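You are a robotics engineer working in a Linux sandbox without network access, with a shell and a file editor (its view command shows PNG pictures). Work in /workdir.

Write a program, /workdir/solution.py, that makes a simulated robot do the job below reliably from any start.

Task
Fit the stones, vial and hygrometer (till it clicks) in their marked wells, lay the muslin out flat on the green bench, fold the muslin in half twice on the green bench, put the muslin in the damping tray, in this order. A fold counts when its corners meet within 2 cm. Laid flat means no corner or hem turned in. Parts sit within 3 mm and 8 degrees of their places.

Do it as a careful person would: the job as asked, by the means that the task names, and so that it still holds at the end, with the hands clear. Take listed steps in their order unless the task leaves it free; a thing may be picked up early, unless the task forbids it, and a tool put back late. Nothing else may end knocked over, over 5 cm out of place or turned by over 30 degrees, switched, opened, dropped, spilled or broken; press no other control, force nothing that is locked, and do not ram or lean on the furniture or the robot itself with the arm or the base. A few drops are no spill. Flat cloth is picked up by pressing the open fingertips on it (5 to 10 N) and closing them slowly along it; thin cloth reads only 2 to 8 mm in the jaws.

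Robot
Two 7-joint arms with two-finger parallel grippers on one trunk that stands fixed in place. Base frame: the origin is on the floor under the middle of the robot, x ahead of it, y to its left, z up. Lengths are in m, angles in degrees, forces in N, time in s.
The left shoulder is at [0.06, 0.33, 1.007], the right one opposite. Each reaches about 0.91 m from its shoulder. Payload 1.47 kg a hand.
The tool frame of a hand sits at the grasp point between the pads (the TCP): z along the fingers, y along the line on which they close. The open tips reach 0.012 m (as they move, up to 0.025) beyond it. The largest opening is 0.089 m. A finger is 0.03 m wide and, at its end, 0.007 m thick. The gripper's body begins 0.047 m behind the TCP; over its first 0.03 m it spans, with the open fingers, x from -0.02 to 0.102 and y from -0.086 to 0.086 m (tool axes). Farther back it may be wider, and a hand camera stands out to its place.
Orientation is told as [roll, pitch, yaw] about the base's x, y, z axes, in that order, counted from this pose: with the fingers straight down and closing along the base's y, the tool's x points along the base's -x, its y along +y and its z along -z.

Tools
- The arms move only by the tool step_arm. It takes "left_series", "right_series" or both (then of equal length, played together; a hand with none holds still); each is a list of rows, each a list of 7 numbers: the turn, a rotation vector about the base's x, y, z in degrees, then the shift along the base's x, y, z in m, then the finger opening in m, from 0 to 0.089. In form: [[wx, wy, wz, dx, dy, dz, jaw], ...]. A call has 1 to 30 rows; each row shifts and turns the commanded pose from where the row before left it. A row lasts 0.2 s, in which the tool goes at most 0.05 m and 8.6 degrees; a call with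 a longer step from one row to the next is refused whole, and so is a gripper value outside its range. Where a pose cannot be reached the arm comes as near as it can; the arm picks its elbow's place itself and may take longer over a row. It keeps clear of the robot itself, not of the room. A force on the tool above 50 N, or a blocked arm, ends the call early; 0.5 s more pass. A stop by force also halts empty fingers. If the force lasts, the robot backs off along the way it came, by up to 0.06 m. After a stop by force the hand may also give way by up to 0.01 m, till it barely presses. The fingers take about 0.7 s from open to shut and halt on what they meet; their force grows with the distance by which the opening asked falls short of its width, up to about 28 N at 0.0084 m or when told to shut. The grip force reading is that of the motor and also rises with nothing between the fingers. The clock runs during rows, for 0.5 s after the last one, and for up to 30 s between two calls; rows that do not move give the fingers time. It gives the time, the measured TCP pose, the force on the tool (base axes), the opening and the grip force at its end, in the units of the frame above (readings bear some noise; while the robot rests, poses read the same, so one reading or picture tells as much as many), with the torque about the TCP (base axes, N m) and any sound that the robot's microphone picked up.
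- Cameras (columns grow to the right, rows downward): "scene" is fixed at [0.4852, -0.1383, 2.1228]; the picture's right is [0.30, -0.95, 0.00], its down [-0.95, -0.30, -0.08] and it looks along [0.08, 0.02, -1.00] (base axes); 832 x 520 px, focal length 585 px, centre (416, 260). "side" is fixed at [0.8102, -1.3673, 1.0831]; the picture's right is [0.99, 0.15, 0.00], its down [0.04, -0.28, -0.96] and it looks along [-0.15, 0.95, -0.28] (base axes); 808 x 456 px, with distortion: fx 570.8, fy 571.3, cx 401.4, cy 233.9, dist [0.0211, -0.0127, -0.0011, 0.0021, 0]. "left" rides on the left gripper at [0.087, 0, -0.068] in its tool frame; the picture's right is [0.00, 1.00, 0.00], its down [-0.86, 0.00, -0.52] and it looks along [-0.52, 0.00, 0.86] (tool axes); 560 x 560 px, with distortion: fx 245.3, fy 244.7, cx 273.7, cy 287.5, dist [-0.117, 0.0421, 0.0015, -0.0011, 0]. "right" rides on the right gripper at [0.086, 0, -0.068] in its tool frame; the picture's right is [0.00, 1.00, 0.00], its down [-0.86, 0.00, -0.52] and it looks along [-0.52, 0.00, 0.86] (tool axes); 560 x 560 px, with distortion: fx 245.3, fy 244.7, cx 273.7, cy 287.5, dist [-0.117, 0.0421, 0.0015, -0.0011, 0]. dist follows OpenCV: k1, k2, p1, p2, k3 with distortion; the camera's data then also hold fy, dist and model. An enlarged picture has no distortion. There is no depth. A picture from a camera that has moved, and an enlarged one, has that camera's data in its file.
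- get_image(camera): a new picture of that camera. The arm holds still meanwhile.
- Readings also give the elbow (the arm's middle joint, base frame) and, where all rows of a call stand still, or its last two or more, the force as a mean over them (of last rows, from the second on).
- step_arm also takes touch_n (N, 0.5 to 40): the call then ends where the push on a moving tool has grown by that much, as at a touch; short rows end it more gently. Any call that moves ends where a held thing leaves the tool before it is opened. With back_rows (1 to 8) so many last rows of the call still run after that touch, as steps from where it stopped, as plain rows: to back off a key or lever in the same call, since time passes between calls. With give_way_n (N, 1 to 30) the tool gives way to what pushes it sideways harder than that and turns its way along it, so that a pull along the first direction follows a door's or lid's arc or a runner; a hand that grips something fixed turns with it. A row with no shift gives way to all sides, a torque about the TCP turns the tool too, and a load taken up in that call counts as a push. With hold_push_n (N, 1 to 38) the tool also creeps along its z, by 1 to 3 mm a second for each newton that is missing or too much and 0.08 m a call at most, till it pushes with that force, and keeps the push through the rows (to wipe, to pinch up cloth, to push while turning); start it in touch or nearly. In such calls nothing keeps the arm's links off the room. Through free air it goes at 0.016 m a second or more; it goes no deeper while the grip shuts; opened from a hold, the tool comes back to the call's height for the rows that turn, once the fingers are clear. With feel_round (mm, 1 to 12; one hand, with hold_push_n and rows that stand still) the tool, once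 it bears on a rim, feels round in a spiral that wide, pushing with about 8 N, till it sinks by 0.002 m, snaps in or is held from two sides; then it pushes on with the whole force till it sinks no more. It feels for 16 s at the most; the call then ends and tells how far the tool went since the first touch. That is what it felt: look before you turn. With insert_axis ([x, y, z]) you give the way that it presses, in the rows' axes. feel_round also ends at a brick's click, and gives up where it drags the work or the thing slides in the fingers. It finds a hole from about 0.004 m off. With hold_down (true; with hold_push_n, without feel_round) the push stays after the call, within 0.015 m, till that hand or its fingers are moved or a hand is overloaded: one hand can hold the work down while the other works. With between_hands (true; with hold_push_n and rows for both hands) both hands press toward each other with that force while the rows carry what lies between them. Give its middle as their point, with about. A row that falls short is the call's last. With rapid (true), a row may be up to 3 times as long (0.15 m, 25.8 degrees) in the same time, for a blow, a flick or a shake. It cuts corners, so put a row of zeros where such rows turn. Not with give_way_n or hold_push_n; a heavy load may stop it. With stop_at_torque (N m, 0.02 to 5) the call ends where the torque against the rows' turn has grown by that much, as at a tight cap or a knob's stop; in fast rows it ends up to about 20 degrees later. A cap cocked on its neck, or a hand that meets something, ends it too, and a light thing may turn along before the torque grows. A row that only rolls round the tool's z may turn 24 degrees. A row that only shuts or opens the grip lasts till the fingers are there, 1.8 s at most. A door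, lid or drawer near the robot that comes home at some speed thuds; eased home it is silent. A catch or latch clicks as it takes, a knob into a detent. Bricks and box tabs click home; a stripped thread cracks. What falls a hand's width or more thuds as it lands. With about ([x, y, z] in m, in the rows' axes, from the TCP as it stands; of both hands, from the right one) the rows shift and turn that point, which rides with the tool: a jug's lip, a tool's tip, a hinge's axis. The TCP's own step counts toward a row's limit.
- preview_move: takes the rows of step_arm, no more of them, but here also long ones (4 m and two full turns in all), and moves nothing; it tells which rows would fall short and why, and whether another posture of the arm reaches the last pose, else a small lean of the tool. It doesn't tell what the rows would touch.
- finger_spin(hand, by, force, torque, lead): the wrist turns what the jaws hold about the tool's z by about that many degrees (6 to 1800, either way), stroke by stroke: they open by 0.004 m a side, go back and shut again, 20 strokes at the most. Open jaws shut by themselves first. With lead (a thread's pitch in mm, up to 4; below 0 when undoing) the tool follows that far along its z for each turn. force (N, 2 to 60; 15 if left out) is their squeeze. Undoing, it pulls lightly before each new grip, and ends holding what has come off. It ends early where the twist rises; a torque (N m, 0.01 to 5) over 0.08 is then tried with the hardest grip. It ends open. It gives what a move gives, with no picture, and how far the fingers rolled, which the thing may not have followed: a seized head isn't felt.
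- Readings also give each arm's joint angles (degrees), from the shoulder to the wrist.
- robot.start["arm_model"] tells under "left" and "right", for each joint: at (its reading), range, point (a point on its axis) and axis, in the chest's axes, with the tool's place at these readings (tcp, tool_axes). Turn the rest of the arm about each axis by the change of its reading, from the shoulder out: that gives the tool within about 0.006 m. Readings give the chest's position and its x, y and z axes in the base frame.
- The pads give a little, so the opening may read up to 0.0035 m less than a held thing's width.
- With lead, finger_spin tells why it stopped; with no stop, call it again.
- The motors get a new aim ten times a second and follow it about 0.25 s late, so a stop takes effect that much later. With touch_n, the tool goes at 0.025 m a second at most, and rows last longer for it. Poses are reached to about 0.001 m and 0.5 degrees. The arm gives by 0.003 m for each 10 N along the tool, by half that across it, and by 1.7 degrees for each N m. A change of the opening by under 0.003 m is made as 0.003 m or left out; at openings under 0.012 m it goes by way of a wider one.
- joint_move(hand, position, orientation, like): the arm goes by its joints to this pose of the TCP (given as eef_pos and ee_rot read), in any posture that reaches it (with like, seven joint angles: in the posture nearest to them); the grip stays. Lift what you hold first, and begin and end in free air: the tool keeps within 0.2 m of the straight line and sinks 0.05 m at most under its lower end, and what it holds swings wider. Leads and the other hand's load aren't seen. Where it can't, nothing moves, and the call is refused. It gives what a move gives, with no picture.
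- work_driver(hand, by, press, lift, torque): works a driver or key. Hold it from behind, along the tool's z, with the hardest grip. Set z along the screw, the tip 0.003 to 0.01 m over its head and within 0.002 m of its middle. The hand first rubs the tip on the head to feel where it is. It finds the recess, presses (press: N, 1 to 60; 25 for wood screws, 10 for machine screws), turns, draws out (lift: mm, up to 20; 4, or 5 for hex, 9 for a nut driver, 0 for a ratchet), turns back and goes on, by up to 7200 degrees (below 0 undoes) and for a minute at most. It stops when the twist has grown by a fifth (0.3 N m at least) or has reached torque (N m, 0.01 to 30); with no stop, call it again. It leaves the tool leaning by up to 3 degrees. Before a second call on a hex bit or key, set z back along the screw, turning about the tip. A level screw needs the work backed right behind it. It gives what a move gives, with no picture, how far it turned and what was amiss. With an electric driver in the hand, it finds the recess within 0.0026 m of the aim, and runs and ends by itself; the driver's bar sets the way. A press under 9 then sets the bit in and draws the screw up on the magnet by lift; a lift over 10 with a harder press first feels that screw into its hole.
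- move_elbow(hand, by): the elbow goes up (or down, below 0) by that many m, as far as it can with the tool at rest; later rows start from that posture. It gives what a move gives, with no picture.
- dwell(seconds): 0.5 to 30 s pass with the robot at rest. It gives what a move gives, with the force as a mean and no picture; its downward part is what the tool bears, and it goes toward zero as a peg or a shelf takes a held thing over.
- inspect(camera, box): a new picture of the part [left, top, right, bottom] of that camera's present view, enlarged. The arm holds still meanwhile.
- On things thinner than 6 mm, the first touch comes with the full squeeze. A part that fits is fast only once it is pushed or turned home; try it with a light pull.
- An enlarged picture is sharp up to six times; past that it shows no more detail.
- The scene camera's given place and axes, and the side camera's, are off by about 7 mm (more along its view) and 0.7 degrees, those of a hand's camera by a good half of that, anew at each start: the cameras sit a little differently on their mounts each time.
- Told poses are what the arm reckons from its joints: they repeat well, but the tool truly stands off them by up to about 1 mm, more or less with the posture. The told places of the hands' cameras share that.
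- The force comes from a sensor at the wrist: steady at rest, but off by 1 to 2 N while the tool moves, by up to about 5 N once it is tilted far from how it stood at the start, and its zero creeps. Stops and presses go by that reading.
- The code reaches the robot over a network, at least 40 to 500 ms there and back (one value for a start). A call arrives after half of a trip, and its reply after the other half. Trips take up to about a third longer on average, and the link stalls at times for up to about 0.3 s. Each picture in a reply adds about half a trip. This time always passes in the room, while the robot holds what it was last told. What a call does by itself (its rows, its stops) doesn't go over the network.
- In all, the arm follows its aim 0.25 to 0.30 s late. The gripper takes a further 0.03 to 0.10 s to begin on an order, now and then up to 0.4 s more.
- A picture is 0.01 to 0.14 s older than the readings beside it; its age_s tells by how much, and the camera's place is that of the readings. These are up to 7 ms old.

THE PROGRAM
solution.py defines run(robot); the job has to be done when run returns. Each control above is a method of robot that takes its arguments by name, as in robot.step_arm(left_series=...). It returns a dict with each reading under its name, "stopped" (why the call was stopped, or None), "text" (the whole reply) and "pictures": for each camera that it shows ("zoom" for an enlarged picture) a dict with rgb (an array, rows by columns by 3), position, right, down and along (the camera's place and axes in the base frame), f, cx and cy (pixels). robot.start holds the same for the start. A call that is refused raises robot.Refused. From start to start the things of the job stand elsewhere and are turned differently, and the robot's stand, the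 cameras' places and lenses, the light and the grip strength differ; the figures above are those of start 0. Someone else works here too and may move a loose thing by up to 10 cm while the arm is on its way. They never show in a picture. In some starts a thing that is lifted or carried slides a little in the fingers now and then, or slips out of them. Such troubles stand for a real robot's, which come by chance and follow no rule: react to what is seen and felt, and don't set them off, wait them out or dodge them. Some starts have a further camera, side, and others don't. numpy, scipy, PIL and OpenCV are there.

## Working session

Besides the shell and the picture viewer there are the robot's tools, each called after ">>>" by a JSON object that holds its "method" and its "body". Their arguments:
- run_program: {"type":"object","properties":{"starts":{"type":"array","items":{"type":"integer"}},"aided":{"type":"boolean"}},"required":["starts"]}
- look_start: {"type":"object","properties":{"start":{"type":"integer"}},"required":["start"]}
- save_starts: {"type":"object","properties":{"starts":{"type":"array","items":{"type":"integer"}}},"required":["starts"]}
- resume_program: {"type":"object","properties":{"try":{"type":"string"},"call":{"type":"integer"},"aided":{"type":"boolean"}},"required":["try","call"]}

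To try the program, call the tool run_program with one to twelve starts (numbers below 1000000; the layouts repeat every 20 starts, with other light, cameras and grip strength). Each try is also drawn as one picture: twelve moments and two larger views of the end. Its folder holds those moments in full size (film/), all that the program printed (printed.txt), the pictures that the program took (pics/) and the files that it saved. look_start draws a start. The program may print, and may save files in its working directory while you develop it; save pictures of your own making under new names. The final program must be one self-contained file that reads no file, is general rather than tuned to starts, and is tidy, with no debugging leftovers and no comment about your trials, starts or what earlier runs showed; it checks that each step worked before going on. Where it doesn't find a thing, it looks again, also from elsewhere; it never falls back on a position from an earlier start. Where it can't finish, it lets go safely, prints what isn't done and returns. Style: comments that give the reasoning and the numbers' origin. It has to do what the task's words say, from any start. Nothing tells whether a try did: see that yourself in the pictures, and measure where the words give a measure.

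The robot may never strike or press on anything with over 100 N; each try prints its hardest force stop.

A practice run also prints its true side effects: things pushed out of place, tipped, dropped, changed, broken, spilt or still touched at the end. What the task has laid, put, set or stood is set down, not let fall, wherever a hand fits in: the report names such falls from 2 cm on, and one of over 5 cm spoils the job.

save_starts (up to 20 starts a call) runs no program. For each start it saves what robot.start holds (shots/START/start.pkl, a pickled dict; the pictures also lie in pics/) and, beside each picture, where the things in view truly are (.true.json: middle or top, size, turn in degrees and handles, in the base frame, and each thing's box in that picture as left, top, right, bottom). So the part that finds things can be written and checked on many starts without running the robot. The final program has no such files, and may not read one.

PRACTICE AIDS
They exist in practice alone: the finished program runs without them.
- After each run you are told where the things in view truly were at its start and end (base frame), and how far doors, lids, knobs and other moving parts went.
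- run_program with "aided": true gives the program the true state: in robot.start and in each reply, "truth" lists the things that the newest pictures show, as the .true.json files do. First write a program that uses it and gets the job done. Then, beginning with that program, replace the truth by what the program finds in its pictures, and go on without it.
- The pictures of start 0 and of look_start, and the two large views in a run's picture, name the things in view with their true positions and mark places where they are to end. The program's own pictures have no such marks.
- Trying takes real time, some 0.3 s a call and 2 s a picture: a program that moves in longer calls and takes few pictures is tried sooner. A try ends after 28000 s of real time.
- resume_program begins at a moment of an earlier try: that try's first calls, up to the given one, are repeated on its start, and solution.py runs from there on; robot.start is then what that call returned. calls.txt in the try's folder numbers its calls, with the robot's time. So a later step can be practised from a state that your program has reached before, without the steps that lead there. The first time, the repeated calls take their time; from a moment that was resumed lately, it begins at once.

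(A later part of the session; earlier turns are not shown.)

```bash
cd /workdir && cat src/a_arms.py src/e_bench.py; cat dev/log.py dev/report.py
```

```text
import itertools

import cv2
import numpy as np
from scipy import ndimage, optimize
from scipy.spatial.transform import Rotation

HANDS = ('left', 'right')
SHOULDER = {'left': np.array([0.06, 0.33, 1.007]), 'right': np.array([0.06, -0.33, 1.007])}
OPEN = 0.089
BENCH_Z = 0.73
FINGERS_DOWN = np.diag([-1.0, 1.0, -1.0])      # the tool's axes at roll = pitch = yaw = 0


class Failed(Exception):
    """A step of the job could not be finished."""


# ---------------------------------------------------------------- plane geometry

def unit(v):
    v = np.asarray(v, float)
    return v / max(np.linalg.norm(v), 1e-12)


def length(v):
    return np.linalg.norm(v, axis=-1)


def heading(v):
    return float(np.degrees(np.arctan2(v[1], v[0])))


def toward(degrees):
    a = np.radians(degrees)
    return np.stack([np.cos(a), np.sin(a)], -1)


def wrap(degrees):
    return (degrees + 180.0) % 360.0 - 180.0


def cross(a, b):
    return a[..., 0] * b[..., 1] - a[..., 1] * b[..., 0]


def left_of(v):
    return np.stack([-v[..., 1], v[..., 0]], -1)


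def at_height(xy, z):
    xy = np.asarray(xy, float)
    return np.concatenate([xy, np.broadcast_to(z, xy.shape[:-1])[..., None]], -1)


def other(hand):
    return 'left' if hand == 'right' else 'right'


# ---------------------------------------------------------------- moving the arms

def tip_length(jaw):
    """How far the fingertips reach beyond the TCP: they swing on an arc as they close."""
    return float(np.interp(jaw, [0, 0.015, 0.03, 0.05, 0.07, OPEN],
                           [0.0243, 0.0249, 0.0248, 0.0227, 0.0185, 0.012]))


class Pose:
    """Place of the TCP, yaw, lean and opening. The yaw is not wrapped, so that it also tells
    which way round the wrist turns. The lean points where the fingers point, in degrees."""

    def __init__(self, p, yaw, lean=(0, 0), jaw=0.0):
        self.p, self.yaw = np.array(p, float), float(yaw)
        self.lean, self.jaw = np.array(lean, float), float(jaw)

    @classmethod
    def from_axes(cls, p, axes, near_yaw, jaw):
        z = axes[:, 2]
        lean = unit(z[:2]) * np.degrees(np.arctan2(length(z[:2]), -z[2]))
        upright = Rotation.from_rotvec([-lean[1], lean[0], 0], degrees=True).as_matrix()
        yaw = heading((upright @ axes @ FINGERS_DOWN)[:, 0])
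        return cls(p, near_yaw + wrap(yaw - near_yaw), lean, jaw)

    @property
    def xy(self):
        return self.p[:2]

    @property
    def z(self):
        return self.p[2]

    @property
    def axes(self):
        lean = Rotation.from_rotvec([self.lean[1], -self.lean[0], 0], degrees=True)
        return (lean * Rotation.from_euler('z', self.yaw, degrees=True)).as_matrix() @ FINGERS_DOWN

    def but(self, p=None, xy=None, z=None, yaw=None, lean=None, jaw=None):
        p = np.array(self.p if p is None else p, float)
        if xy is not None:
            p[:2] = xy
        if z is not None:
            p[2] = z
        return Pose(p, self.yaw if yaw is None else yaw, self.lean if lean is None else lean,
                    self.jaw if jaw is None else jaw)

    def mix(self, to, t):
        return Pose(self.p + t * (to.p - self.p), self.yaw + t * (to.yaw - self.yaw),
                    self.lean + t * (to.lean - self.lean), self.jaw + t * (to.jaw - self.jaw))


def azimuth(hand, p):
    return heading(np.asarray(p)[:2] - SHOULDER[hand][:2])


def spare_reach(hand, pose):
    """By the arm model the wrist lies 0.247 m behind the TCP and 0.076 m toward the shoulder,
    and can get 0.649 m away from the shoulder."""
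    z, d = pose.axes[:, 2], pose.p - SHOULDER[hand]
    out = unit([d[0], d[1], 0])
    return 0.649 - length(d - 0.247 * z - 0.076 * unit(out - z * (out @ z)))


def leaned(hand, pose, way=None, most=60):
    """The pose, with the fingers leaning outward just so far that the arm reaches it."""
    way = unit(pose.xy - SHOULDER[hand][:2]) if way is None else np.asarray(way, float)
    for angle in np.arange(0, most + 0.1, 2.5):
        result = pose.but(lean=pose.lean + angle * way)
        if spare_reach(hand, result) >= 0.02:
            break
    return result


class Arms:
    """Turns poses into rows of step_arm and keeps track of what was commanded."""

    def __init__(self, robot):
        self.robot, self.reply, self.heard, self.cmd = robot, robot.start, '', {}
        for hand in HANDS:
            wrist = self.reply[hand + '_joint angles'][6] * (1 if hand == 'left' else -1)
            place, width = self.reply[hand + '_eef_pos'], self.width(hand)
            self.cmd[hand] = Pose.from_axes(place, self.axes(hand), azimuth(hand, place) + 180 + wrist,
                                            width if width > 0.01 else 0.0)

    def axes(self, hand):
        turn = Rotation.from_euler('xyz', self.reply[hand + '_ee_rot'], degrees=True)
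        return turn.as_matrix() @ FINGERS_DOWN

    def pose(self, hand):
        cmd = self.cmd[hand]
        return Pose.from_axes(self.reply[hand + '_eef_pos'], self.axes(hand), cmd.yaw, cmd.jaw)

    def width(self, hand):
        return self.reply[hand + '_width']

    def force(self, hand):
        return np.array(self.reply[hand + '_wrist_force'])

    def wrist_yaw(self, hand, places, yaw, period=180, near=None):
        """Of the yaws that equal this one but for the period, the one nearest to `near` that the
        wrist can hold at all the places. Its stop lies where the yaw equals the arm's azimuth."""
        azimuths = [azimuth(hand, p) for p in np.atleast_2d(places)]
        low, high = max(azimuths) + 12, min(azimuths) + 348
        near = self.cmd[hand].yaw if near is None else near
        options = yaw + period * np.arange(-8, 9)
        beyond = np.maximum(np.maximum(low - options, options - high), 0)
        return float(np.clip(options[np.argmin(1000 * beyond + abs(options - near))], low, high))

    def play(self, paths, **options):
        """One row for each pose of the paths. Returns why the robot stopped early, or None."""
        for first in range(0, len(next(iter(paths.values()))), 30):
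            series = {}
            for hand, path in paths.items():
                rows = series[hand + '_series'] = []
                for pose in path[first:first + 30]:
                    before, self.cmd[hand] = self.cmd[hand], pose
                    turn = Rotation.from_matrix(pose.axes @ before.axes.T).as_rotvec(degrees=True)
                    rows.append([float(v) for v in (*turn, *(pose.p - before.p), np.clip(pose.jaw, 0, OPEN))])
            self.reply = self.robot.step_arm(**series, **options)
            self.heard += self.reply['text']
            extra = [l for l in self.reply['text'].split('\n') if not l.startswith(('time', 'left_', 'right_', 'chest', 'stopped')) and 'joints allow' not in l]  #DEV
            if extra: print('   TEXT', extra)  #DEV
            stopped = self.reply['stopped']
            open('joints.txt', 'a').write('%.1f %s\n' % (self.reply['time'], '  |  '.join('%s y%.0f l%s %s' % (self.cmd[h].p.round(2), self.cmd[h].yaw, self.cmd[h].lean.round(), np.round(self.reply[h + '_joint angles']).astype(int).tolist()) for h in HANDS)))  #DEV
            push = options.get('hold_push_n', 0)
            lag = max(length(self.pose(hand).p - self.cmd[hand].p) for hand in paths)
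            if not stopped and not push and lag > 0.008: print('   lag', self.reply['time'], [(self.pose(h).p - self.cmd[h].p).round(3).tolist() for h in paths])  #DEV
            if not stopped and not push and lag > 0.03:
                stopped = 'the arm fell short'
            if stopped or push:
                for hand in paths:
                    # A pushing tool has crept along its axis, and gives by 0.3 mm a newton.
                    reached = self.pose(hand)
                    self.cmd[hand] = reached.but(p=reached.p + 0.0003 * push * (not stopped) * reached.axes[:, 2])
            if stopped:
                if 'touch_n' not in options or 'force on the tool changed' not in stopped: print('   STOP', self.reply['time'], stopped)  #DEV
                return stopped
        return None

    def go(self, goals, step=0.045, turn=8.0, rest=0, **options):
        """Moves the hands together through their goals (a pose or a list of poses each)."""
        goals = {h: g if isinstance(g, list) else [g] for h, g in goals.items()}
        paths = {h: [self.cmd[h]] for h in goals}
        for k in range(max(map(len, goals.values()))):
            legs = {h: (paths[h][-1], g[min(k, len(g) - 1)]) for h, g in goals.items()}
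            rows = max(max(length(b.p - a.p) / step, (abs(b.yaw - a.yaw) + length(b.lean - a.lean)) / turn, 1)
                       for a, b in legs.values())
            rows = int(np.ceil(rows - 1e-9))
            for h, (a, b) in legs.items():
                paths[h] += [a.mix(b, (i + 1) / rows) for i in range(rows)]
        return self.play({h: path[1:] + [path[-1]] * rest for h, path in paths.items()}, **options)

    def unwind(self, hand):
        """While the upper arm stands upright, joints 1 and 3 can drift against each other toward
        their stops. This turns them back; it needs free air round the hand."""
        pose = self.pose(hand)
        if abs(self.reply[hand + '_joint angles'][2]) > 50 and pose.z > 0.95:
            print('   unwind', hand, self.reply[hand + '_joint angles'])  #DEV
            try:
                self.reply = self.robot.joint_move(hand=hand, position=pose.p.tolist(),
                                                   orientation=list(self.reply[hand + '_ee_rot']),
                                                   like=[azimuth(hand, pose.p), 0, 0, 110, 0, 75, 0])
            except self.robot.Refused:
                print('   REFUSED')  #DEV
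                return
            self.cmd[hand] = self.pose(hand)

    def point(self, hand, in_tool):
        """Where a point that rides with the tool is now."""
        return self.pose(hand).p + self.axes(hand) @ in_tool

    def settle(self, hand, xy, in_tool=np.zeros(3)):
        """Brings that point over xy, taking out the millimetre or so by which the arm misses a pose."""
        for _ in range(3):
            miss = xy - self.point(hand, in_tool)[:2]
            if length(miss) > 0.00025:
                self.go({hand: self.cmd[hand].but(xy=self.cmd[hand].xy + miss)})

    def touch_down(self, hand, lowest, force=3, step=0.004):
        """Lowers the hand till it feels something. Returns whether it did."""
        return bool(self.go({hand: self.cmd[hand].but(z=lowest)}, step=step, touch_n=force))


# ---------------------------------------------------------------- the workplace

class Workplace:
    """What all steps share: the arms, the cameras, and where the bench and the tray are."""

    def __init__(self, robot):
        self.arms = Arms(robot)
        self.eyes = Eyes(self.arms)
        self.bench = self.tray = None

    def survey(self):
        """Each camera looks down on its half of the bench from three places."""
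        arms, eyes = self.arms, self.eyes
        views = {hand: [eyes.look(hand)] for hand in HANDS}
        arms.go({hand: arms.cmd[hand].but(xy=SHOULDER[hand][:2] + [0.38, 0], z=1.1, jaw=OPEN) for hand in HANDS})
        for x, y, turn in ((0.42, 0.36, 110), (0.58, 0.33, 180)):
            goals = {}
            for hand, side in zip(HANDS, (1, -1)):
                target = np.array([x, side * y, BENCH_Z])
                goals[hand] = eyes.pose_to_see(hand, target + [0, 0, 0.55], target, 180 + side * (turn - 180))
            arms.go(goals)
            for hand in HANDS:
                views[hand].append(eyes.look(hand))
        plan = Map((0.65, -0.15), 0.9, 0.004)
        green = np.zeros((plan.size, plan.size), bool)
        for hand in HANDS:
            eyes.mount_by_fingers(hand, views[hand])
            views[hand] = [view.mounted(eyes.mount[hand]) for view in views[hand]]
            for view in views[hand]:
                warm, yellow, shown = plan.tints(view, BENCH_Z)
                green |= shown & (abs(warm) < 0.09) & (abs(yellow) < 0.12)
        green = cv2.morphologyEx(green.astype(np.uint8), cv2.MORPH_OPEN, np.ones((7, 7), np.uint8))
        self.bench = hull(plan.outlines(green)[0])
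        cv2.imwrite('bench.png', np.hstack([cv2.polylines(plan.draw(v, BENCH_Z)[0], [plan.cells(self.bench).astype(np.int32)], True, (255, 0, 0)) for h in HANDS for v in views[h][1:]])[..., ::-1])  #DEV
        self.tray = next(filter(None, map(spot_tray, views['right'][::-1] + views['left'][::-1])), None)
        if self.tray is None:
            raise Failed('the tray was not found')

    def view_from(self, hand, camera, target, yaw=None):
        """Takes the camera there, well above everything on the bench, and looks."""
        out, now = at_height(unit(camera[:2] - SHOULDER[hand][:2]), 0), self.arms.cmd[hand]
        for aside in np.arange(0, 0.1, 0.01):
            # The elbow is at its stop when the wrist comes within 0.15 m of the shoulder.
            pose = self.eyes.pose_to_see(hand, camera + aside * out, target, yaw)
            if spare_reach(hand, pose) < 0.47:
                break
        self.arms.go({hand: [now.but(z=max(now.z, min(pose.z, 0.88))), pose]})
        return self.eyes.look(hand)

    def track_tray(self, view):
        """Updates the tray's place from the view. Returns whether it shows the tray."""
        tray = self.tray.fitted(view)
        if tray is None:
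            tray = spot_tray(view)
            tray = tray and tray.fitted(view)
        self.tray = tray or self.tray
        return tray is not None

    def tray_views(self):
        """Views of the tray and what lies round it, from one side after another."""
        for u, v, height in ((0, 0.08, 0.3), (0, -0.12, 0.32), (0.1, 0.1, 0.48), (-0.1, -0.1, 0.48)):
            target = np.array([*self.tray.xy([u, v]), STRIP_Z])
            yaw = self.arms.wrist_yaw('right', target, self.tray.yaw)
            view = self.view_from('right', target + [0, 0, height], target, yaw)
            if self.track_tray(view):
                yield view

    def see_tray(self):
        view = next(self.tray_views(), None)
        if view is None:
            raise Failed('the tray was not found')
        return view

    def calibrate(self):
        """The wells leave half a millimetre of play, so the right camera's mount is measured on
        the strip: from several heights, sides and yaws, which tell its shifts from its tilts."""
        hand = 'right'
        for _ in range(3):
            views, trays = [], []
            middle = np.array([*self.tray.xy([0, 0.12]), STRIP_Z])
            yaw = self.arms.wrist_yaw(hand, middle, self.tray.yaw)
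            spin = 1 if yaw - azimuth(hand, middle) < 180 else -1
            for u, v, height, turn in ((0, 0, 0.32, 150), (0, 0, 0.2, 90), (0.08, 0.03, 0.2, 0), (-0.08, 0.03, 0.2, 0)):
                target = middle + [*np.array([u, v]) @ self.tray.frame, 0]
                view = self.view_from(hand, target + [0, 0, height], target, yaw + spin * turn)
                tray = spot_tray(view)
                tray = tray and tray.fitted(view, free_height=True)
                if tray:
                    views.append(view)
                    trays.append(tray)
            if len(views) >= 3:
                mount, tray, misfit = mount_by_tray(views, trays, self.eyes.mount[hand])
                print('mount', len(views), (mount[:3] * 1e3).round(1), np.degrees(mount[3:]).round(2), round(misfit * 1e3, 2), tray.centre.round(4), round(tray.yaw, 1))  #DEV
                if misfit < 0.0008:
                    self.eyes.mount[hand], self.tray = mount, tray
                    return
            self.see_tray()
        raise Failed('the wells could not be measured')
import pickle, builtins
_LOG = open('log.txt', 'w')
def print(*a, **k):
    builtins.print(*a, file=_LOG, flush=True)
def keep(name, obj):
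    pickle.dump(obj, open(name + '.pkl', 'wb'))

PLANS, NOTES = [], []
def note(*a):
    NOTES.append(''.join(a))
def report(handler, v, sheet, z=None):
    T = [t for t in handler.eyes.truth or [] if t['name'] == 'muslin']; t = T[0] if T else {}
    tag = ' '.join(NOTES); NOTES.clear(); z = z or CLOTH_Z
    plan = Map(sheet.centre, 0.24, 0.001); im = plan.draw(v, z)[0]
    C = np.array(t.get('own_corners', np.zeros((0, 3))))
    for p in C: cv2.circle(im, tuple(map(int, plan.cells(v.cast(p, z)))), 3, (0, 0, 255), -1)
    im = np.ascontiguousarray(im[::-1])
    for c in sheet.corners:
        if c.score > 0.1:
            u = plan.cells(c.p).astype(int); cv2.putText(im, '%.1f' % c.score, (int(u[0]) - 12, int(480 - u[1]) - 6), 0, 0.6, (255, 0, 0), 2)
    cv2.putText(im, '%s a%.2f' % (tag, sheet.open), (5, 26), 0, 0.9, (255, 255, 0), 2)
    PLANS.append(cv2.resize(im, (375, 375), interpolation=cv2.INTER_AREA))
    S = PLANS + [PLANS[0] * 0] * (-len(PLANS) % 4)
    cv2.imwrite('plans.png', np.vstack([np.hstack(S[i:i + 4]) for i in range(0, len(S), 4)])[..., ::-1])
    mm = lambda a: (np.asarray(a) * 1e3).round().astype(int).tolist()
    order = np.argsort((np.arctan2(*(sheet.frame - sheet.centre).T[::-1]) + np.pi))
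    pairs = mm(sorted(length(a - b) for a, b in itertools.combinations(C, 2))) if len(C) else ''
    print('LOOK', len(PLANS), tag, 't%.0f' % handler.arms.reply['time'], 'a%.2f' % sheet.open, t.get('lies_open'), 'size', mm(sheet.size.ravel()), 'gaps', mm(sheet.gaps[order]), 'dent', mm(sheet.dent), 'true', pairs)
    pic = dict(v.picture); pic.pop('rgb')
    keep('look%d' % len(PLANS), dict(view=v.__dict__ | dict(tool=v.tool.__dict__, picture=pic), truth=t, outline=sheet.outline, tag=tag))

LAYOUTS = np.array([[0.473, -0.455], [0.417, -0.452], [0.374, -0.443], [0.383, -0.423], [0.398, -0.531], [0.411, -0.387], [0.469, -0.233], [0.39, -0.42], [0.374, -0.465], [0.467, -0.307], [0.421, -0.522], [0.342, -0.477], [0.431, -0.475], [0.435, -0.273], [0.369, -0.479], [0.499, -0.283], [0.413, -0.336], [0.5, -0.389], [0.449, -0.397], [0.474, -0.303]])
def layout(place): return int(np.argmin(length(LAYOUTS - place.tray.centre)))
```

```bash
cd /workdir && for s in 312 313 314 315 316 317; do echo "=== $s"; grep -E "^LOOK|excess|inside|LOST|STOP|Stopped" runs/036_start$s/log.txt | cut -c1-170; done
```

```text
=== 312
LOOK 1  t199 a0.18 0.18 size [137, 141, 233, 203] gaps [10, 60, 4, 46] dent 22 true [71, 97, 99, 154, 173, 240]
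LOOK 2 one t227 a0.39 0.38 size [220, 222, 360, 228] gaps [35, 15, 65, 3] dent 28 true [87, 111, 160, 193, 255, 320]
LOOK 3 rough< t263 a0.60 0.58 size [346, 193, 259, 347] gaps [30, 23, 35, 5] dent 31 true [88, 213, 276, 281, 296, 362]
LOOK 4 rough< t298 a0.56 0.53 size [294, 190, 187, 385] gaps [0, 19, 45, 10] dent 32 true [139, 205, 216, 247, 332, 353]
LOOK 5 hem> t332 a0.86 0.84 size [305, 298, 365, 311] gaps [22, 4, 11, 5] dent 19 true [250, 271, 309, 350, 392, 435]
LOOK 6 flip< t365 a0.72 0.7 size [248, 241, 338, 355] gaps [2, 9, 5, 11] dent 3 true [153, 167, 287, 347, 351, 364]
LOOK 7 hem> t401 a1.00 0.98 size [331, 331, 353, 356] gaps [3, 7, 0, 3] dent 3 true [331, 336, 345, 349, 477, 486]
LOOK 8 fold1 t442 a0.51 0.5 size [166, 168, 361, 353] gaps [1, 3, 0, 1] dent 2 true [4, 5, 345, 347, 350, 352]
   excess [[1.0, 8.0], [3.0, 0.0]]
LOOK 9 fold2 t505 a0.27 0.26 size [168, 176, 181, 187] gaps [1, 9, 7, 7] dent 1 true [8, 8, 10, 14, 17, 21]
   excess [[2.0, 4.0], [11.0, 10.0]]
LOOK 10 tray t543 a0.24 0.26 size [170, 159, 171, 178] gaps [5, 4, 5, 7] dent 2 true [5, 9, 10, 12, 15, 22]
   inside 0.002
   excess [[5.0, -6.0], [-7.0, 2.0]]
=== 313
LOOK 1  t248 a0.16 0.16 size [116, 108, 270, 143] gaps [44, 24, 20, 10] dent 25 true [78, 101, 102, 159, 162, 237]
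LOOK 2 one t277 a0.27 0.25 size [163, 181, 204, 189] gaps [39, 16, 35, 4] dent 21 true [62, 100, 130, 132, 155, 206]
LOOK 3 one t307 a0.40 0.38 size [185, 327, 467, 188] gaps [21, 12, 182, 4] dent 55 true [112, 135, 143, 228, 245, 312]
LOOK 4 rough< t344 a0.50 0.49 size [137, 369, 360, 178] gaps [4, 7, 85, 3] dent 53 true [112, 149, 250, 280, 281, 372]
LOOK 5 rough> t382 a0.56 0.54 size [328, 219, 422, 132] gaps [27, 69, 0, 0] dent 54 true [119, 217, 285, 306, 322, 329]
LOOK 6  t410 a0.57 0.54 size [319, 228, 429, 132] gaps [35, 67, 0, 0] dent 55 true [119, 218, 282, 305, 322, 329]
LOOK 7  t437 a0.56 0.54 size [294, 255, 423, 132] gaps [54, 51, 0, 0] dent 54 true [119, 219, 280, 305, 321, 324]
LOOK 8 quart< t479 a0.87 0.83 size [296, 303, 353, 333] gaps [8, 22, 16, 11] dent 14 true [270, 299, 300, 331, 409, 437]
LOOK 9 flip> t514 a0.64 0.61 size [284, 225, 329, 267] gaps [26, 10, 0, 18] dent 27 true [158, 165, 275, 318, 320, 355]
LOOK 10 hem< t555 a0.94 0.91 size [323, 333, 336, 334] gaps [4, 4, 10, 7] dent 9 true [319, 320, 326, 328, 451, 463]
LOOK 11 ironfl t572 a1.01 0.98 size [332, 333, 353, 353] gaps [5, 3, 1, 5] dent 4 true [326, 332, 345, 348, 477, 479]
LOOK 12 fold1 t614 a0.52 0.5 size [177, 182, 337, 338] gaps [5, 1, 7, 0] dent 3 true [1, 7, 331, 331, 332, 332]
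   excess [[0.0, 6.0], [5.0, 7.0]]
LOOK 13 fold2 t674 a0.27 0.27 size [171, 178, 176, 190] gaps [2, 4, 13, 2] dent 2 true [3, 11, 12, 13, 14, 22]
   excess [[5.0, -0.0], [12.0, 13.0]]
LOOK 14 tray t711 a0.25 0.26 size [165, 173, 167, 186] gaps [6, 5, 14, 4] dent 2 true [3, 11, 12, 13, 15, 21]
   inside -0.004
   excess [[-1.0, -10.0], [8.0, 10.0]]
=== 314
LOOK 1  t233 a0.20 0.2 size [140, 173, 243, 204] gaps [8, 77, 11, 41] dent 29 true [69, 75, 86, 143, 156, 211]
LOOK 2 one t263 a0.33 0.32 size [161, 220, 485, 201] gaps [7, 35, 92, 0] dent 28 true [47, 107, 211, 255, 287, 333]
LOOK 3 rough> t299 a0.54 0.51 size [139, 384, 406, 145] gaps [0, 0, 1, 111] dent 77 true [82, 193, 272, 307, 329, 393]
LOOK 4 rough< t334 a0.90 0.88 size [317, 326, 323, 349] gaps [9, 10, 46, 13] dent 30 true [279, 290, 297, 307, 389, 438]
LOOK 5 flip> t370 a0.73 0.7 size [270, 262, 339, 307] gaps [8, 19, 0, 15] dent 7 true [175, 182, 271, 329, 344, 352]
LOOK 6 hem< t410 a1.00 0.98 size [337, 333, 352, 351] gaps [8, 9, 7, 3] dent 5 true [323, 328, 344, 346, 473, 475]
LOOK 7 ironfr t424 a1.00 0.99 size [336, 333, 352, 352] gaps [8, 5, 7, 3] dent 5 true [328, 329, 344, 348, 475, 479]
LOOK 8 ironnr t440 a1.01 0.99 size [334, 335, 351, 356] gaps [3, 5, 7, 5] dent 5 true [329, 329, 347, 349, 479, 479]
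LOOK 9 fold1 t483 a0.52 0.52 size [179, 181, 341, 334] gaps [3, 3, 5, 2] dent 4 true [2, 5, 329, 331, 333, 335]
   excess [[3.0, 10.0], [5.0, 3.0]]
LOOK 10 fold2 t554 a0.27 0.26 size [173, 172, 179, 181] gaps [1, 4, 3, 3] dent 1 true [4, 5, 6, 12, 14, 17]
   excess [[8.0, 3.0], [6.0, 4.0]]
LOOK 11 tray t599 a0.24 0.26 size [164, 170, 166, 178] gaps [4, 3, 2, 2] dent 2 true [4, 5, 6, 8, 9, 11]
   inside 0.001
   excess [[-2.0, -10.0], [4.0, 1.0]]
=== 315
LOOK 1  t236 a0.18 0.18 size [118, 154, 237, 163] gaps [48, 3, 17, 0] dent 26 true [79, 97, 101, 167, 177, 253]
LOOK 2 one t268 a0.38 0.37 size [179, 232, 404, 139] gaps [0, 31, 76, 0] dent 40 true [66, 92, 185, 205, 222, 227]
LOOK 3 rough> t306 a0.64 0.61 size [178, 367, 440, 173] gaps [2, 0, 0, 90] dent 73 true [171, 208, 216, 257, 345, 406]
LOOK 4 hem< t343 a1.00 0.98 size [332, 335, 356, 346] gaps [2, 5, 4, 1] dent 5 true [326, 329, 341, 354, 477, 479]
LOOK 5 fold1 t384 a0.50 0.5 size [167, 165, 354, 353] gaps [0, 6, 4, 0] dent 4 true [2, 11, 345, 347, 351, 353]
   excess [[2.0, 1.0], [-0.0, 0.0]]
LOOK 6 fold2 t451 a0.27 0.27 size [168, 184, 182, 179] gaps [2, 6, 13, 1] dent 3 true [4, 9, 11, 13, 17, 21]
   excess [[3.0, 6.0], [18.0, 3.0]]
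LOOK 7 tray t492 a0.25 0.26 size [157, 182, 175, 176] gaps [6, 7, 13, 10] dent 3 true [3, 4, 5, 21, 23, 25]
   inside -0.004
LOOK 8  t493 a0.25 0.26 size [157, 182, 175, 177] gaps [5, 7, 13, 10] dent 3 true [3, 4, 5, 21, 23, 25]
LOOK 9 one t522 a0.13 0.12 size [153, 85, 176, 99] gaps [0, 32, 19, 0] dent 23 true [19, 21, 25, 34, 46, 55]
LOOK 10 one t553 a0.28 0.27 size [142, 170, 325, 161] gaps [3, 25, 52, 4] dent 42 true [60, 63, 106, 147, 152, 195]
LOOK 11  t578 a0.27 0.26 size [139, 171, 319, 163] gaps [3, 29, 53, 4] dent 42 true [60, 68, 105, 148, 152, 195]
LOOK 12 rough> t616 a0.26 0.25 size [151, 124, 310, 165] gaps [2, 33, 35, 0] dent 36 true [47, 50, 164, 175, 193, 211]
LOOK 13 rough> t660 a0.35 0.34 size [204, 171, 379, 155] gaps [0, 42, 42, 20] dent 34 true [44, 139, 195, 207, 239, 246]
   STOP 670.7 stopped in row 6 (left hand): the held thing left the tool; the commanded pose is now the measured one
LOOK 14  t684 a0.36 0.35 size [208, 184, 391, 158] gaps [0, 39, 56, 19] dent 33 true [46, 132, 198, 211, 240, 245]
LOOK 15 rough< t732 a0.32 0.31 size [240, 103, 209, 224] gaps [21, 39, 8, 0] dent 55 true [50, 131, 138, 160, 192, 207]
LOOK 16 one t759 a0.40 0.39 size [237, 162, 208, 356] gaps [51, 0, 3, 38] dent 31 true [81, 109, 161, 170, 193, 301]
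LOOK 17 rough> t795 a0.36 0.35 size [296, 143, 109, 407] gaps [115, 0, 0, 0] dent 46 true [44, 123, 144, 173, 239, 279]
LOOK 18 rough< t836 a0.51 0.5 size [231, 246, 243, 288] gaps [55, 6, 8, 0] dent 30 true [94, 179, 228, 229, 269, 272]
LOOK 19 rough> t870 a0.50 0.49 size [360, 162, 114, 411] gaps [111, 0, 0, 0] dent 73 true [132, 151, 252, 265, 325, 332]
LOOK 20 rough< t916 a0.78 0.76 size [286, 269, 353, 323] gaps [33, 16, 26, 11] dent 15 true [188, 241, 276, 312, 314, 405]
LOOK 21 hem< t951 a0.78 0.75 size [271, 277, 347, 331] gaps [26, 12, 28, 7] dent 9 true [195, 202, 302, 315, 331, 397]
LOOK 22 hem> t988 a0.84 0.82 size [273, 301, 338, 354] gaps [29, 13, 11, 11] dent 10 true [206, 261, 296, 318, 333, 428]
LOOK 23 flip< t1023 a0.70 0.67 size [222, 252, 351, 344] gaps [7, 7, 9, 11] dent 7 true [161, 188, 282, 345, 349, 371]
LOOK 24 hem> t1058 a0.98 0.95 size [325, 335, 348, 352] gaps [7, 8, 0, 22] dent 3 true [311, 318, 321, 346, 448, 467]
LOOK 25 ironnl t1074 a0.99 0.96 size [326, 333, 350, 351] gaps [9, 8, 0, 15] dent 3 true [315, 319, 327, 345, 454, 468]
LOOK 26 ironnl t1089 a0.99 0.96 size [328, 332, 349, 350] gaps [9, 7, 1, 13] dent 3 true [314, 320, 329, 343, 453, 470]
LOOK 27 ironnr t1106 a0.98 0.95 size [324, 331, 350, 351] gaps [0, 7, 1, 13] dent 2 true [314, 326, 336, 344, 449, 485]
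LOOK 28 flip< t1139 a0.72 0.69 size [250, 249, 331, 351] gaps [17, 1, 16, 12] dent 11 true [153, 174, 307, 315, 329, 395]
LOOK 29 hem> t1174 a0.96 0.93 size [330, 323, 348, 340] gaps [2, 7, 4, 5] dent 5 true [307, 326, 332, 338, 441, 478]
LOOK 30 hem< t1210 a0.99 0.96 size [326, 336, 355, 344] gaps [1, 6, 11, 2] dent 3 true [311, 320, 323, 356, 456, 470]
LOOK 31 ironfl t1226 a0.99 0.96 size [327, 334, 356, 342] gaps [1, 6, 6, 3] dent 3 true [311, 323, 324, 356, 459, 470]
LOOK 32 fold1 t1268 a0.51 0.5 size [168, 167, 360, 353] gaps [1, 6, 4, 0] dent 2 true [2, 32, 332, 334, 354, 356]
   excess [[3.0, 7.0], [1.0, -0.0]]
LOOK 33 fold2 t1337 a0.26 0.26 size [166, 174, 180, 176] gaps [1, 3, 4, 2] dent 1 true [4, 5, 7, 44, 48, 50]
   excess [[0.0, 4.0], [9.0, -0.0]]
LOOK 34 tray t1375 a0.24 0.25 size [159, 173, 173, 175] gaps [11, 2, 10, 14] dent 2 true [1, 3, 4, 10, 13, 14]
   inside -0.006
Stopped: the muslin would not lie flat. Not done: lay the muslin out flat; fold it twice; put it in the tray.
=== 316
LOOK 1  t203 a0.18 0.18 size [109, 163, 164, 190] gaps [23, 11, 40, 9] dent 24 true [70, 88, 108, 144, 165, 221]
LOOK 2 one t230 a0.31 0.29 size [156, 150, 264, 297] gaps [5, 44, 13, 37] dent 23 true [76, 97, 147, 153, 197, 216]
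LOOK 3 rough> t263 a0.35 0.34 size [244, 181, 147, 494] gaps [4, 113, 41, 0] dent 35 true [99, 124, 201, 244, 272, 286]
LOOK 4 rough> t300 a0.49 0.46 size [365, 140, 145, 388] gaps [104, 0, 2, 0] dent 73 true [137, 154, 224, 225, 284, 288]
LOOK 5 rough< t339 a0.74 0.71 size [356, 235, 302, 320] gaps [30, 39, 26, 2] dent 37 true [173, 175, 276, 291, 321, 378]
LOOK 6 quart> t377 a0.94 0.92 size [340, 323, 337, 337] gaps [2, 3, 33, 6] dent 16 true [290, 296, 316, 338, 395, 476]
LOOK 7 ironfl t393 a0.95 0.93 size [338, 324, 340, 342] gaps [2, 3, 32, 7] dent 13 true [294, 296, 316, 339, 397, 477]
LOOK 8 hem< t430 a0.96 0.94 size [330, 339, 329, 347] gaps [0, 1, 33, 9] dent 15 true [293, 299, 327, 333, 409, 473]
LOOK 9 ironfl t446 a0.97 0.95 size [331, 339, 333, 348] gaps [0, 1, 34, 9] dent 14 true [294, 299, 332, 333, 409, 477]
LOOK 10 ironnl t463 a0.97 0.95 size [333, 334, 340, 346] gaps [0, 1, 35, 5] dent 16 true [294, 301, 331, 338, 409, 479]
LOOK 11 flip> t495 a0.75 0.72 size [272, 271, 340, 317] gaps [5, 20, 2, 35] dent 16 true [141, 199, 290, 297, 306, 367]
   STOP 508.9 stopped in row 1 (right hand): the held thing left the tool; the commanded pose is now the measured one
LOOK 12  t521 a0.73 0.7 size [266, 265, 338, 318] gaps [8, 21, 3, 34] dent 11 true [144, 191, 288, 294, 301, 366]
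LOOK 13 hem< t555 a1.00 0.98 size [335, 330, 354, 356] gaps [0, 7, 5, 31] dent 5 true [295, 309, 331, 349, 421, 483]
LOOK 14 ironnl t570 a1.01 0.98 size [330, 332, 356, 355] gaps [1, 7, 5, 0] dent 4 true [331, 331, 349, 351, 480, 483]
LOOK 15 fold1 t616 a0.51 0.5 size [176, 180, 340, 335] gaps [0, 7, 4, 1] dent 3 true [2, 6, 329, 331, 335, 337]
   excess [[-0.0, 9.0], [3.0, 4.0]]
LOOK 16 fold2 t690 a0.27 0.27 size [173, 181, 179, 179] gaps [1, 7, 5, 4] dent 1 true [5, 9, 11, 14, 17, 21]
   excess [[7.0, 3.0], [15.0, 2.0]]
LOOK 17 tray t730 a0.25 0.26 size [160, 176, 180, 174] gaps [12, 4, 7, 5] dent 1 true [1, 9, 11, 12, 17, 18]
   inside 0.012
   excess [[-6.0, 4.0], [11.0, -3.0]]
=== 317
LOOK 1  t236 a0.21 0.2 size [162, 159, 151, 242] gaps [12, 6, 68, 17] dent 26 true [69, 75, 88, 140, 151, 224]
LOOK 2 one t263 a0.37 0.36 size [175, 197, 391, 259] gaps [54, 26, 34, 0] dent 32 true [119, 163, 163, 222, 226, 367]
LOOK 3 rough< t305 a0.43 0.41 size [291, 177, 147, 507] gaps [109, 3, 0, 0] dent 36 true [73, 158, 202, 214, 267, 352]
LOOK 4  t329 a0.44 0.44 size [294, 188, 154, 534] gaps [132, 12, 0, 0] dent 34 true [77, 183, 222, 243, 296, 417]
LOOK 5 rough< t368 a0.40 0.39 size [213, 212, 132, 475] gaps [48, 0, 0, 7] dent 44 true [109, 160, 227, 266, 309, 428]
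LOOK 6 rough> t399 a0.78 0.76 size [290, 306, 426, 213] gaps [57, 39, 0, 0] dent 54 true [178, 310, 317, 329, 349, 439]
LOOK 7 quart> t439 a0.96 0.93 size [320, 339, 355, 337] gaps [4, 9, 14, 12] dent 13 true [296, 319, 323, 348, 428, 480]
LOOK 8 ironfl t455 a0.98 0.95 size [327, 334, 352, 344] gaps [4, 7, 11, 8] dent 10 true [321, 323, 324, 348, 451, 480]
LOOK 9 ironfl t470 a0.98 0.95 size [327, 335, 351, 346] gaps [3, 7, 11, 8] dent 10 true [322, 323, 326, 348, 453, 480]
LOOK 10 ironnl t486 a0.98 0.95 size [326, 334, 352, 343] gaps [4, 7, 11, 2] dent 10 true [322, 328, 328, 348, 453, 485]
LOOK 11 hem< t520 a0.97 0.94 size [329, 336, 332, 354] gaps [0, 4, 17, 4] dent 13 true [326, 329, 333, 337, 462, 475]
LOOK 12 ironfl t536 a0.97 0.94 size [328, 337, 332, 352] gaps [0, 4, 16, 4] dent 11 true [326, 329, 332, 337, 461, 475]
LOOK 13 flip> t566 a0.77 0.74 size [283, 264, 338, 319] gaps [8, 17, 0, 10] dent 6 true [190, 207, 288, 332, 348, 386]
LOOK 14 hem< t601 a0.99 0.96 size [323, 340, 350, 350] gaps [21, 4, 4, 5] dent 8 true [303, 336, 339, 348, 464, 474]
LOOK 15 ironnr t616 a0.97 0.95 size [317, 342, 342, 350] gaps [13, 4, 6, 4] dent 12 true [303, 335, 340, 342, 466, 467]
LOOK 16 ironnr t631 a0.97 0.94 size [319, 341, 345, 347] gaps [15, 5, 6, 3] dent 12 true [304, 334, 339, 346, 467, 468]
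LOOK 17 hem> t668 a0.95 0.92 size [334, 312, 352, 338] gaps [5, 6, 1, 8] dent 5 true [294, 327, 329, 347, 458, 459]
LOOK 18 flip< t702 a0.74 0.71 size [263, 288, 325, 312] gaps [0, 18, 8, 23] dent 11 true [158, 200, 300, 322, 340, 375]
LOOK 19 hem> t737 a0.98 0.95 size [330, 335, 350, 339] gaps [7, 12, 0, 7] dent 3 true [323, 329, 330, 332, 459, 470]
LOOK 20 ironfr t753 a0.98 0.95 size [330, 335, 351, 339] gaps [6, 11, 0, 7] dent 4 true [324, 329, 332, 340, 467, 470]
LOOK 21 hem< t787 a0.95 0.92 size [335, 332, 331, 339] gaps [4, 14, 3, 1] dent 6 true [312, 316, 329, 333, 450, 462]
LOOK 22 ironfr t800 a0.96 0.93 size [340, 330, 339, 331] gaps [4, 9, 2, 1] dent 6 true [319, 329, 333, 339, 462, 471]
LOOK 23 ironfr t814 a0.96 0.92 size [339, 330, 331, 339] gaps [4, 8, 2, 2] dent 6 true [318, 329, 333, 340, 462, 471]
LOOK 24 quart> t854 a0.98 0.94 size [334, 328, 356, 338] gaps [4, 5, 10, 6] dent 10 true [297, 320, 332, 347, 444, 470]
LOOK 25 ironfl t871 a0.97 0.94 size [331, 328, 340, 354] gaps [5, 5, 17, 5] dent 10 true [289, 316, 332, 346, 439, 466]
LOOK 26 hem< t907 a0.96 0.92 size [321, 334, 356, 330] gaps [9, 8, 11, 0] dent 6 true [293, 318, 327, 341, 437, 465]
LOOK 27 ironfl t923 a0.96 0.92 size [321, 334, 356, 330] gaps [10, 8, 9, 0] dent 7 true [293, 318, 329, 342, 440, 465]
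LOOK 28 ironnr t938 a0.96 0.92 size [321, 335, 332, 355] gaps [10, 7, 9, 0] dent 8 true [293, 317, 329, 342, 440, 465]
Stopped: the muslin would not lie flat. Not done: lay the muslin out flat; fold it twice; put it in the tray.
```

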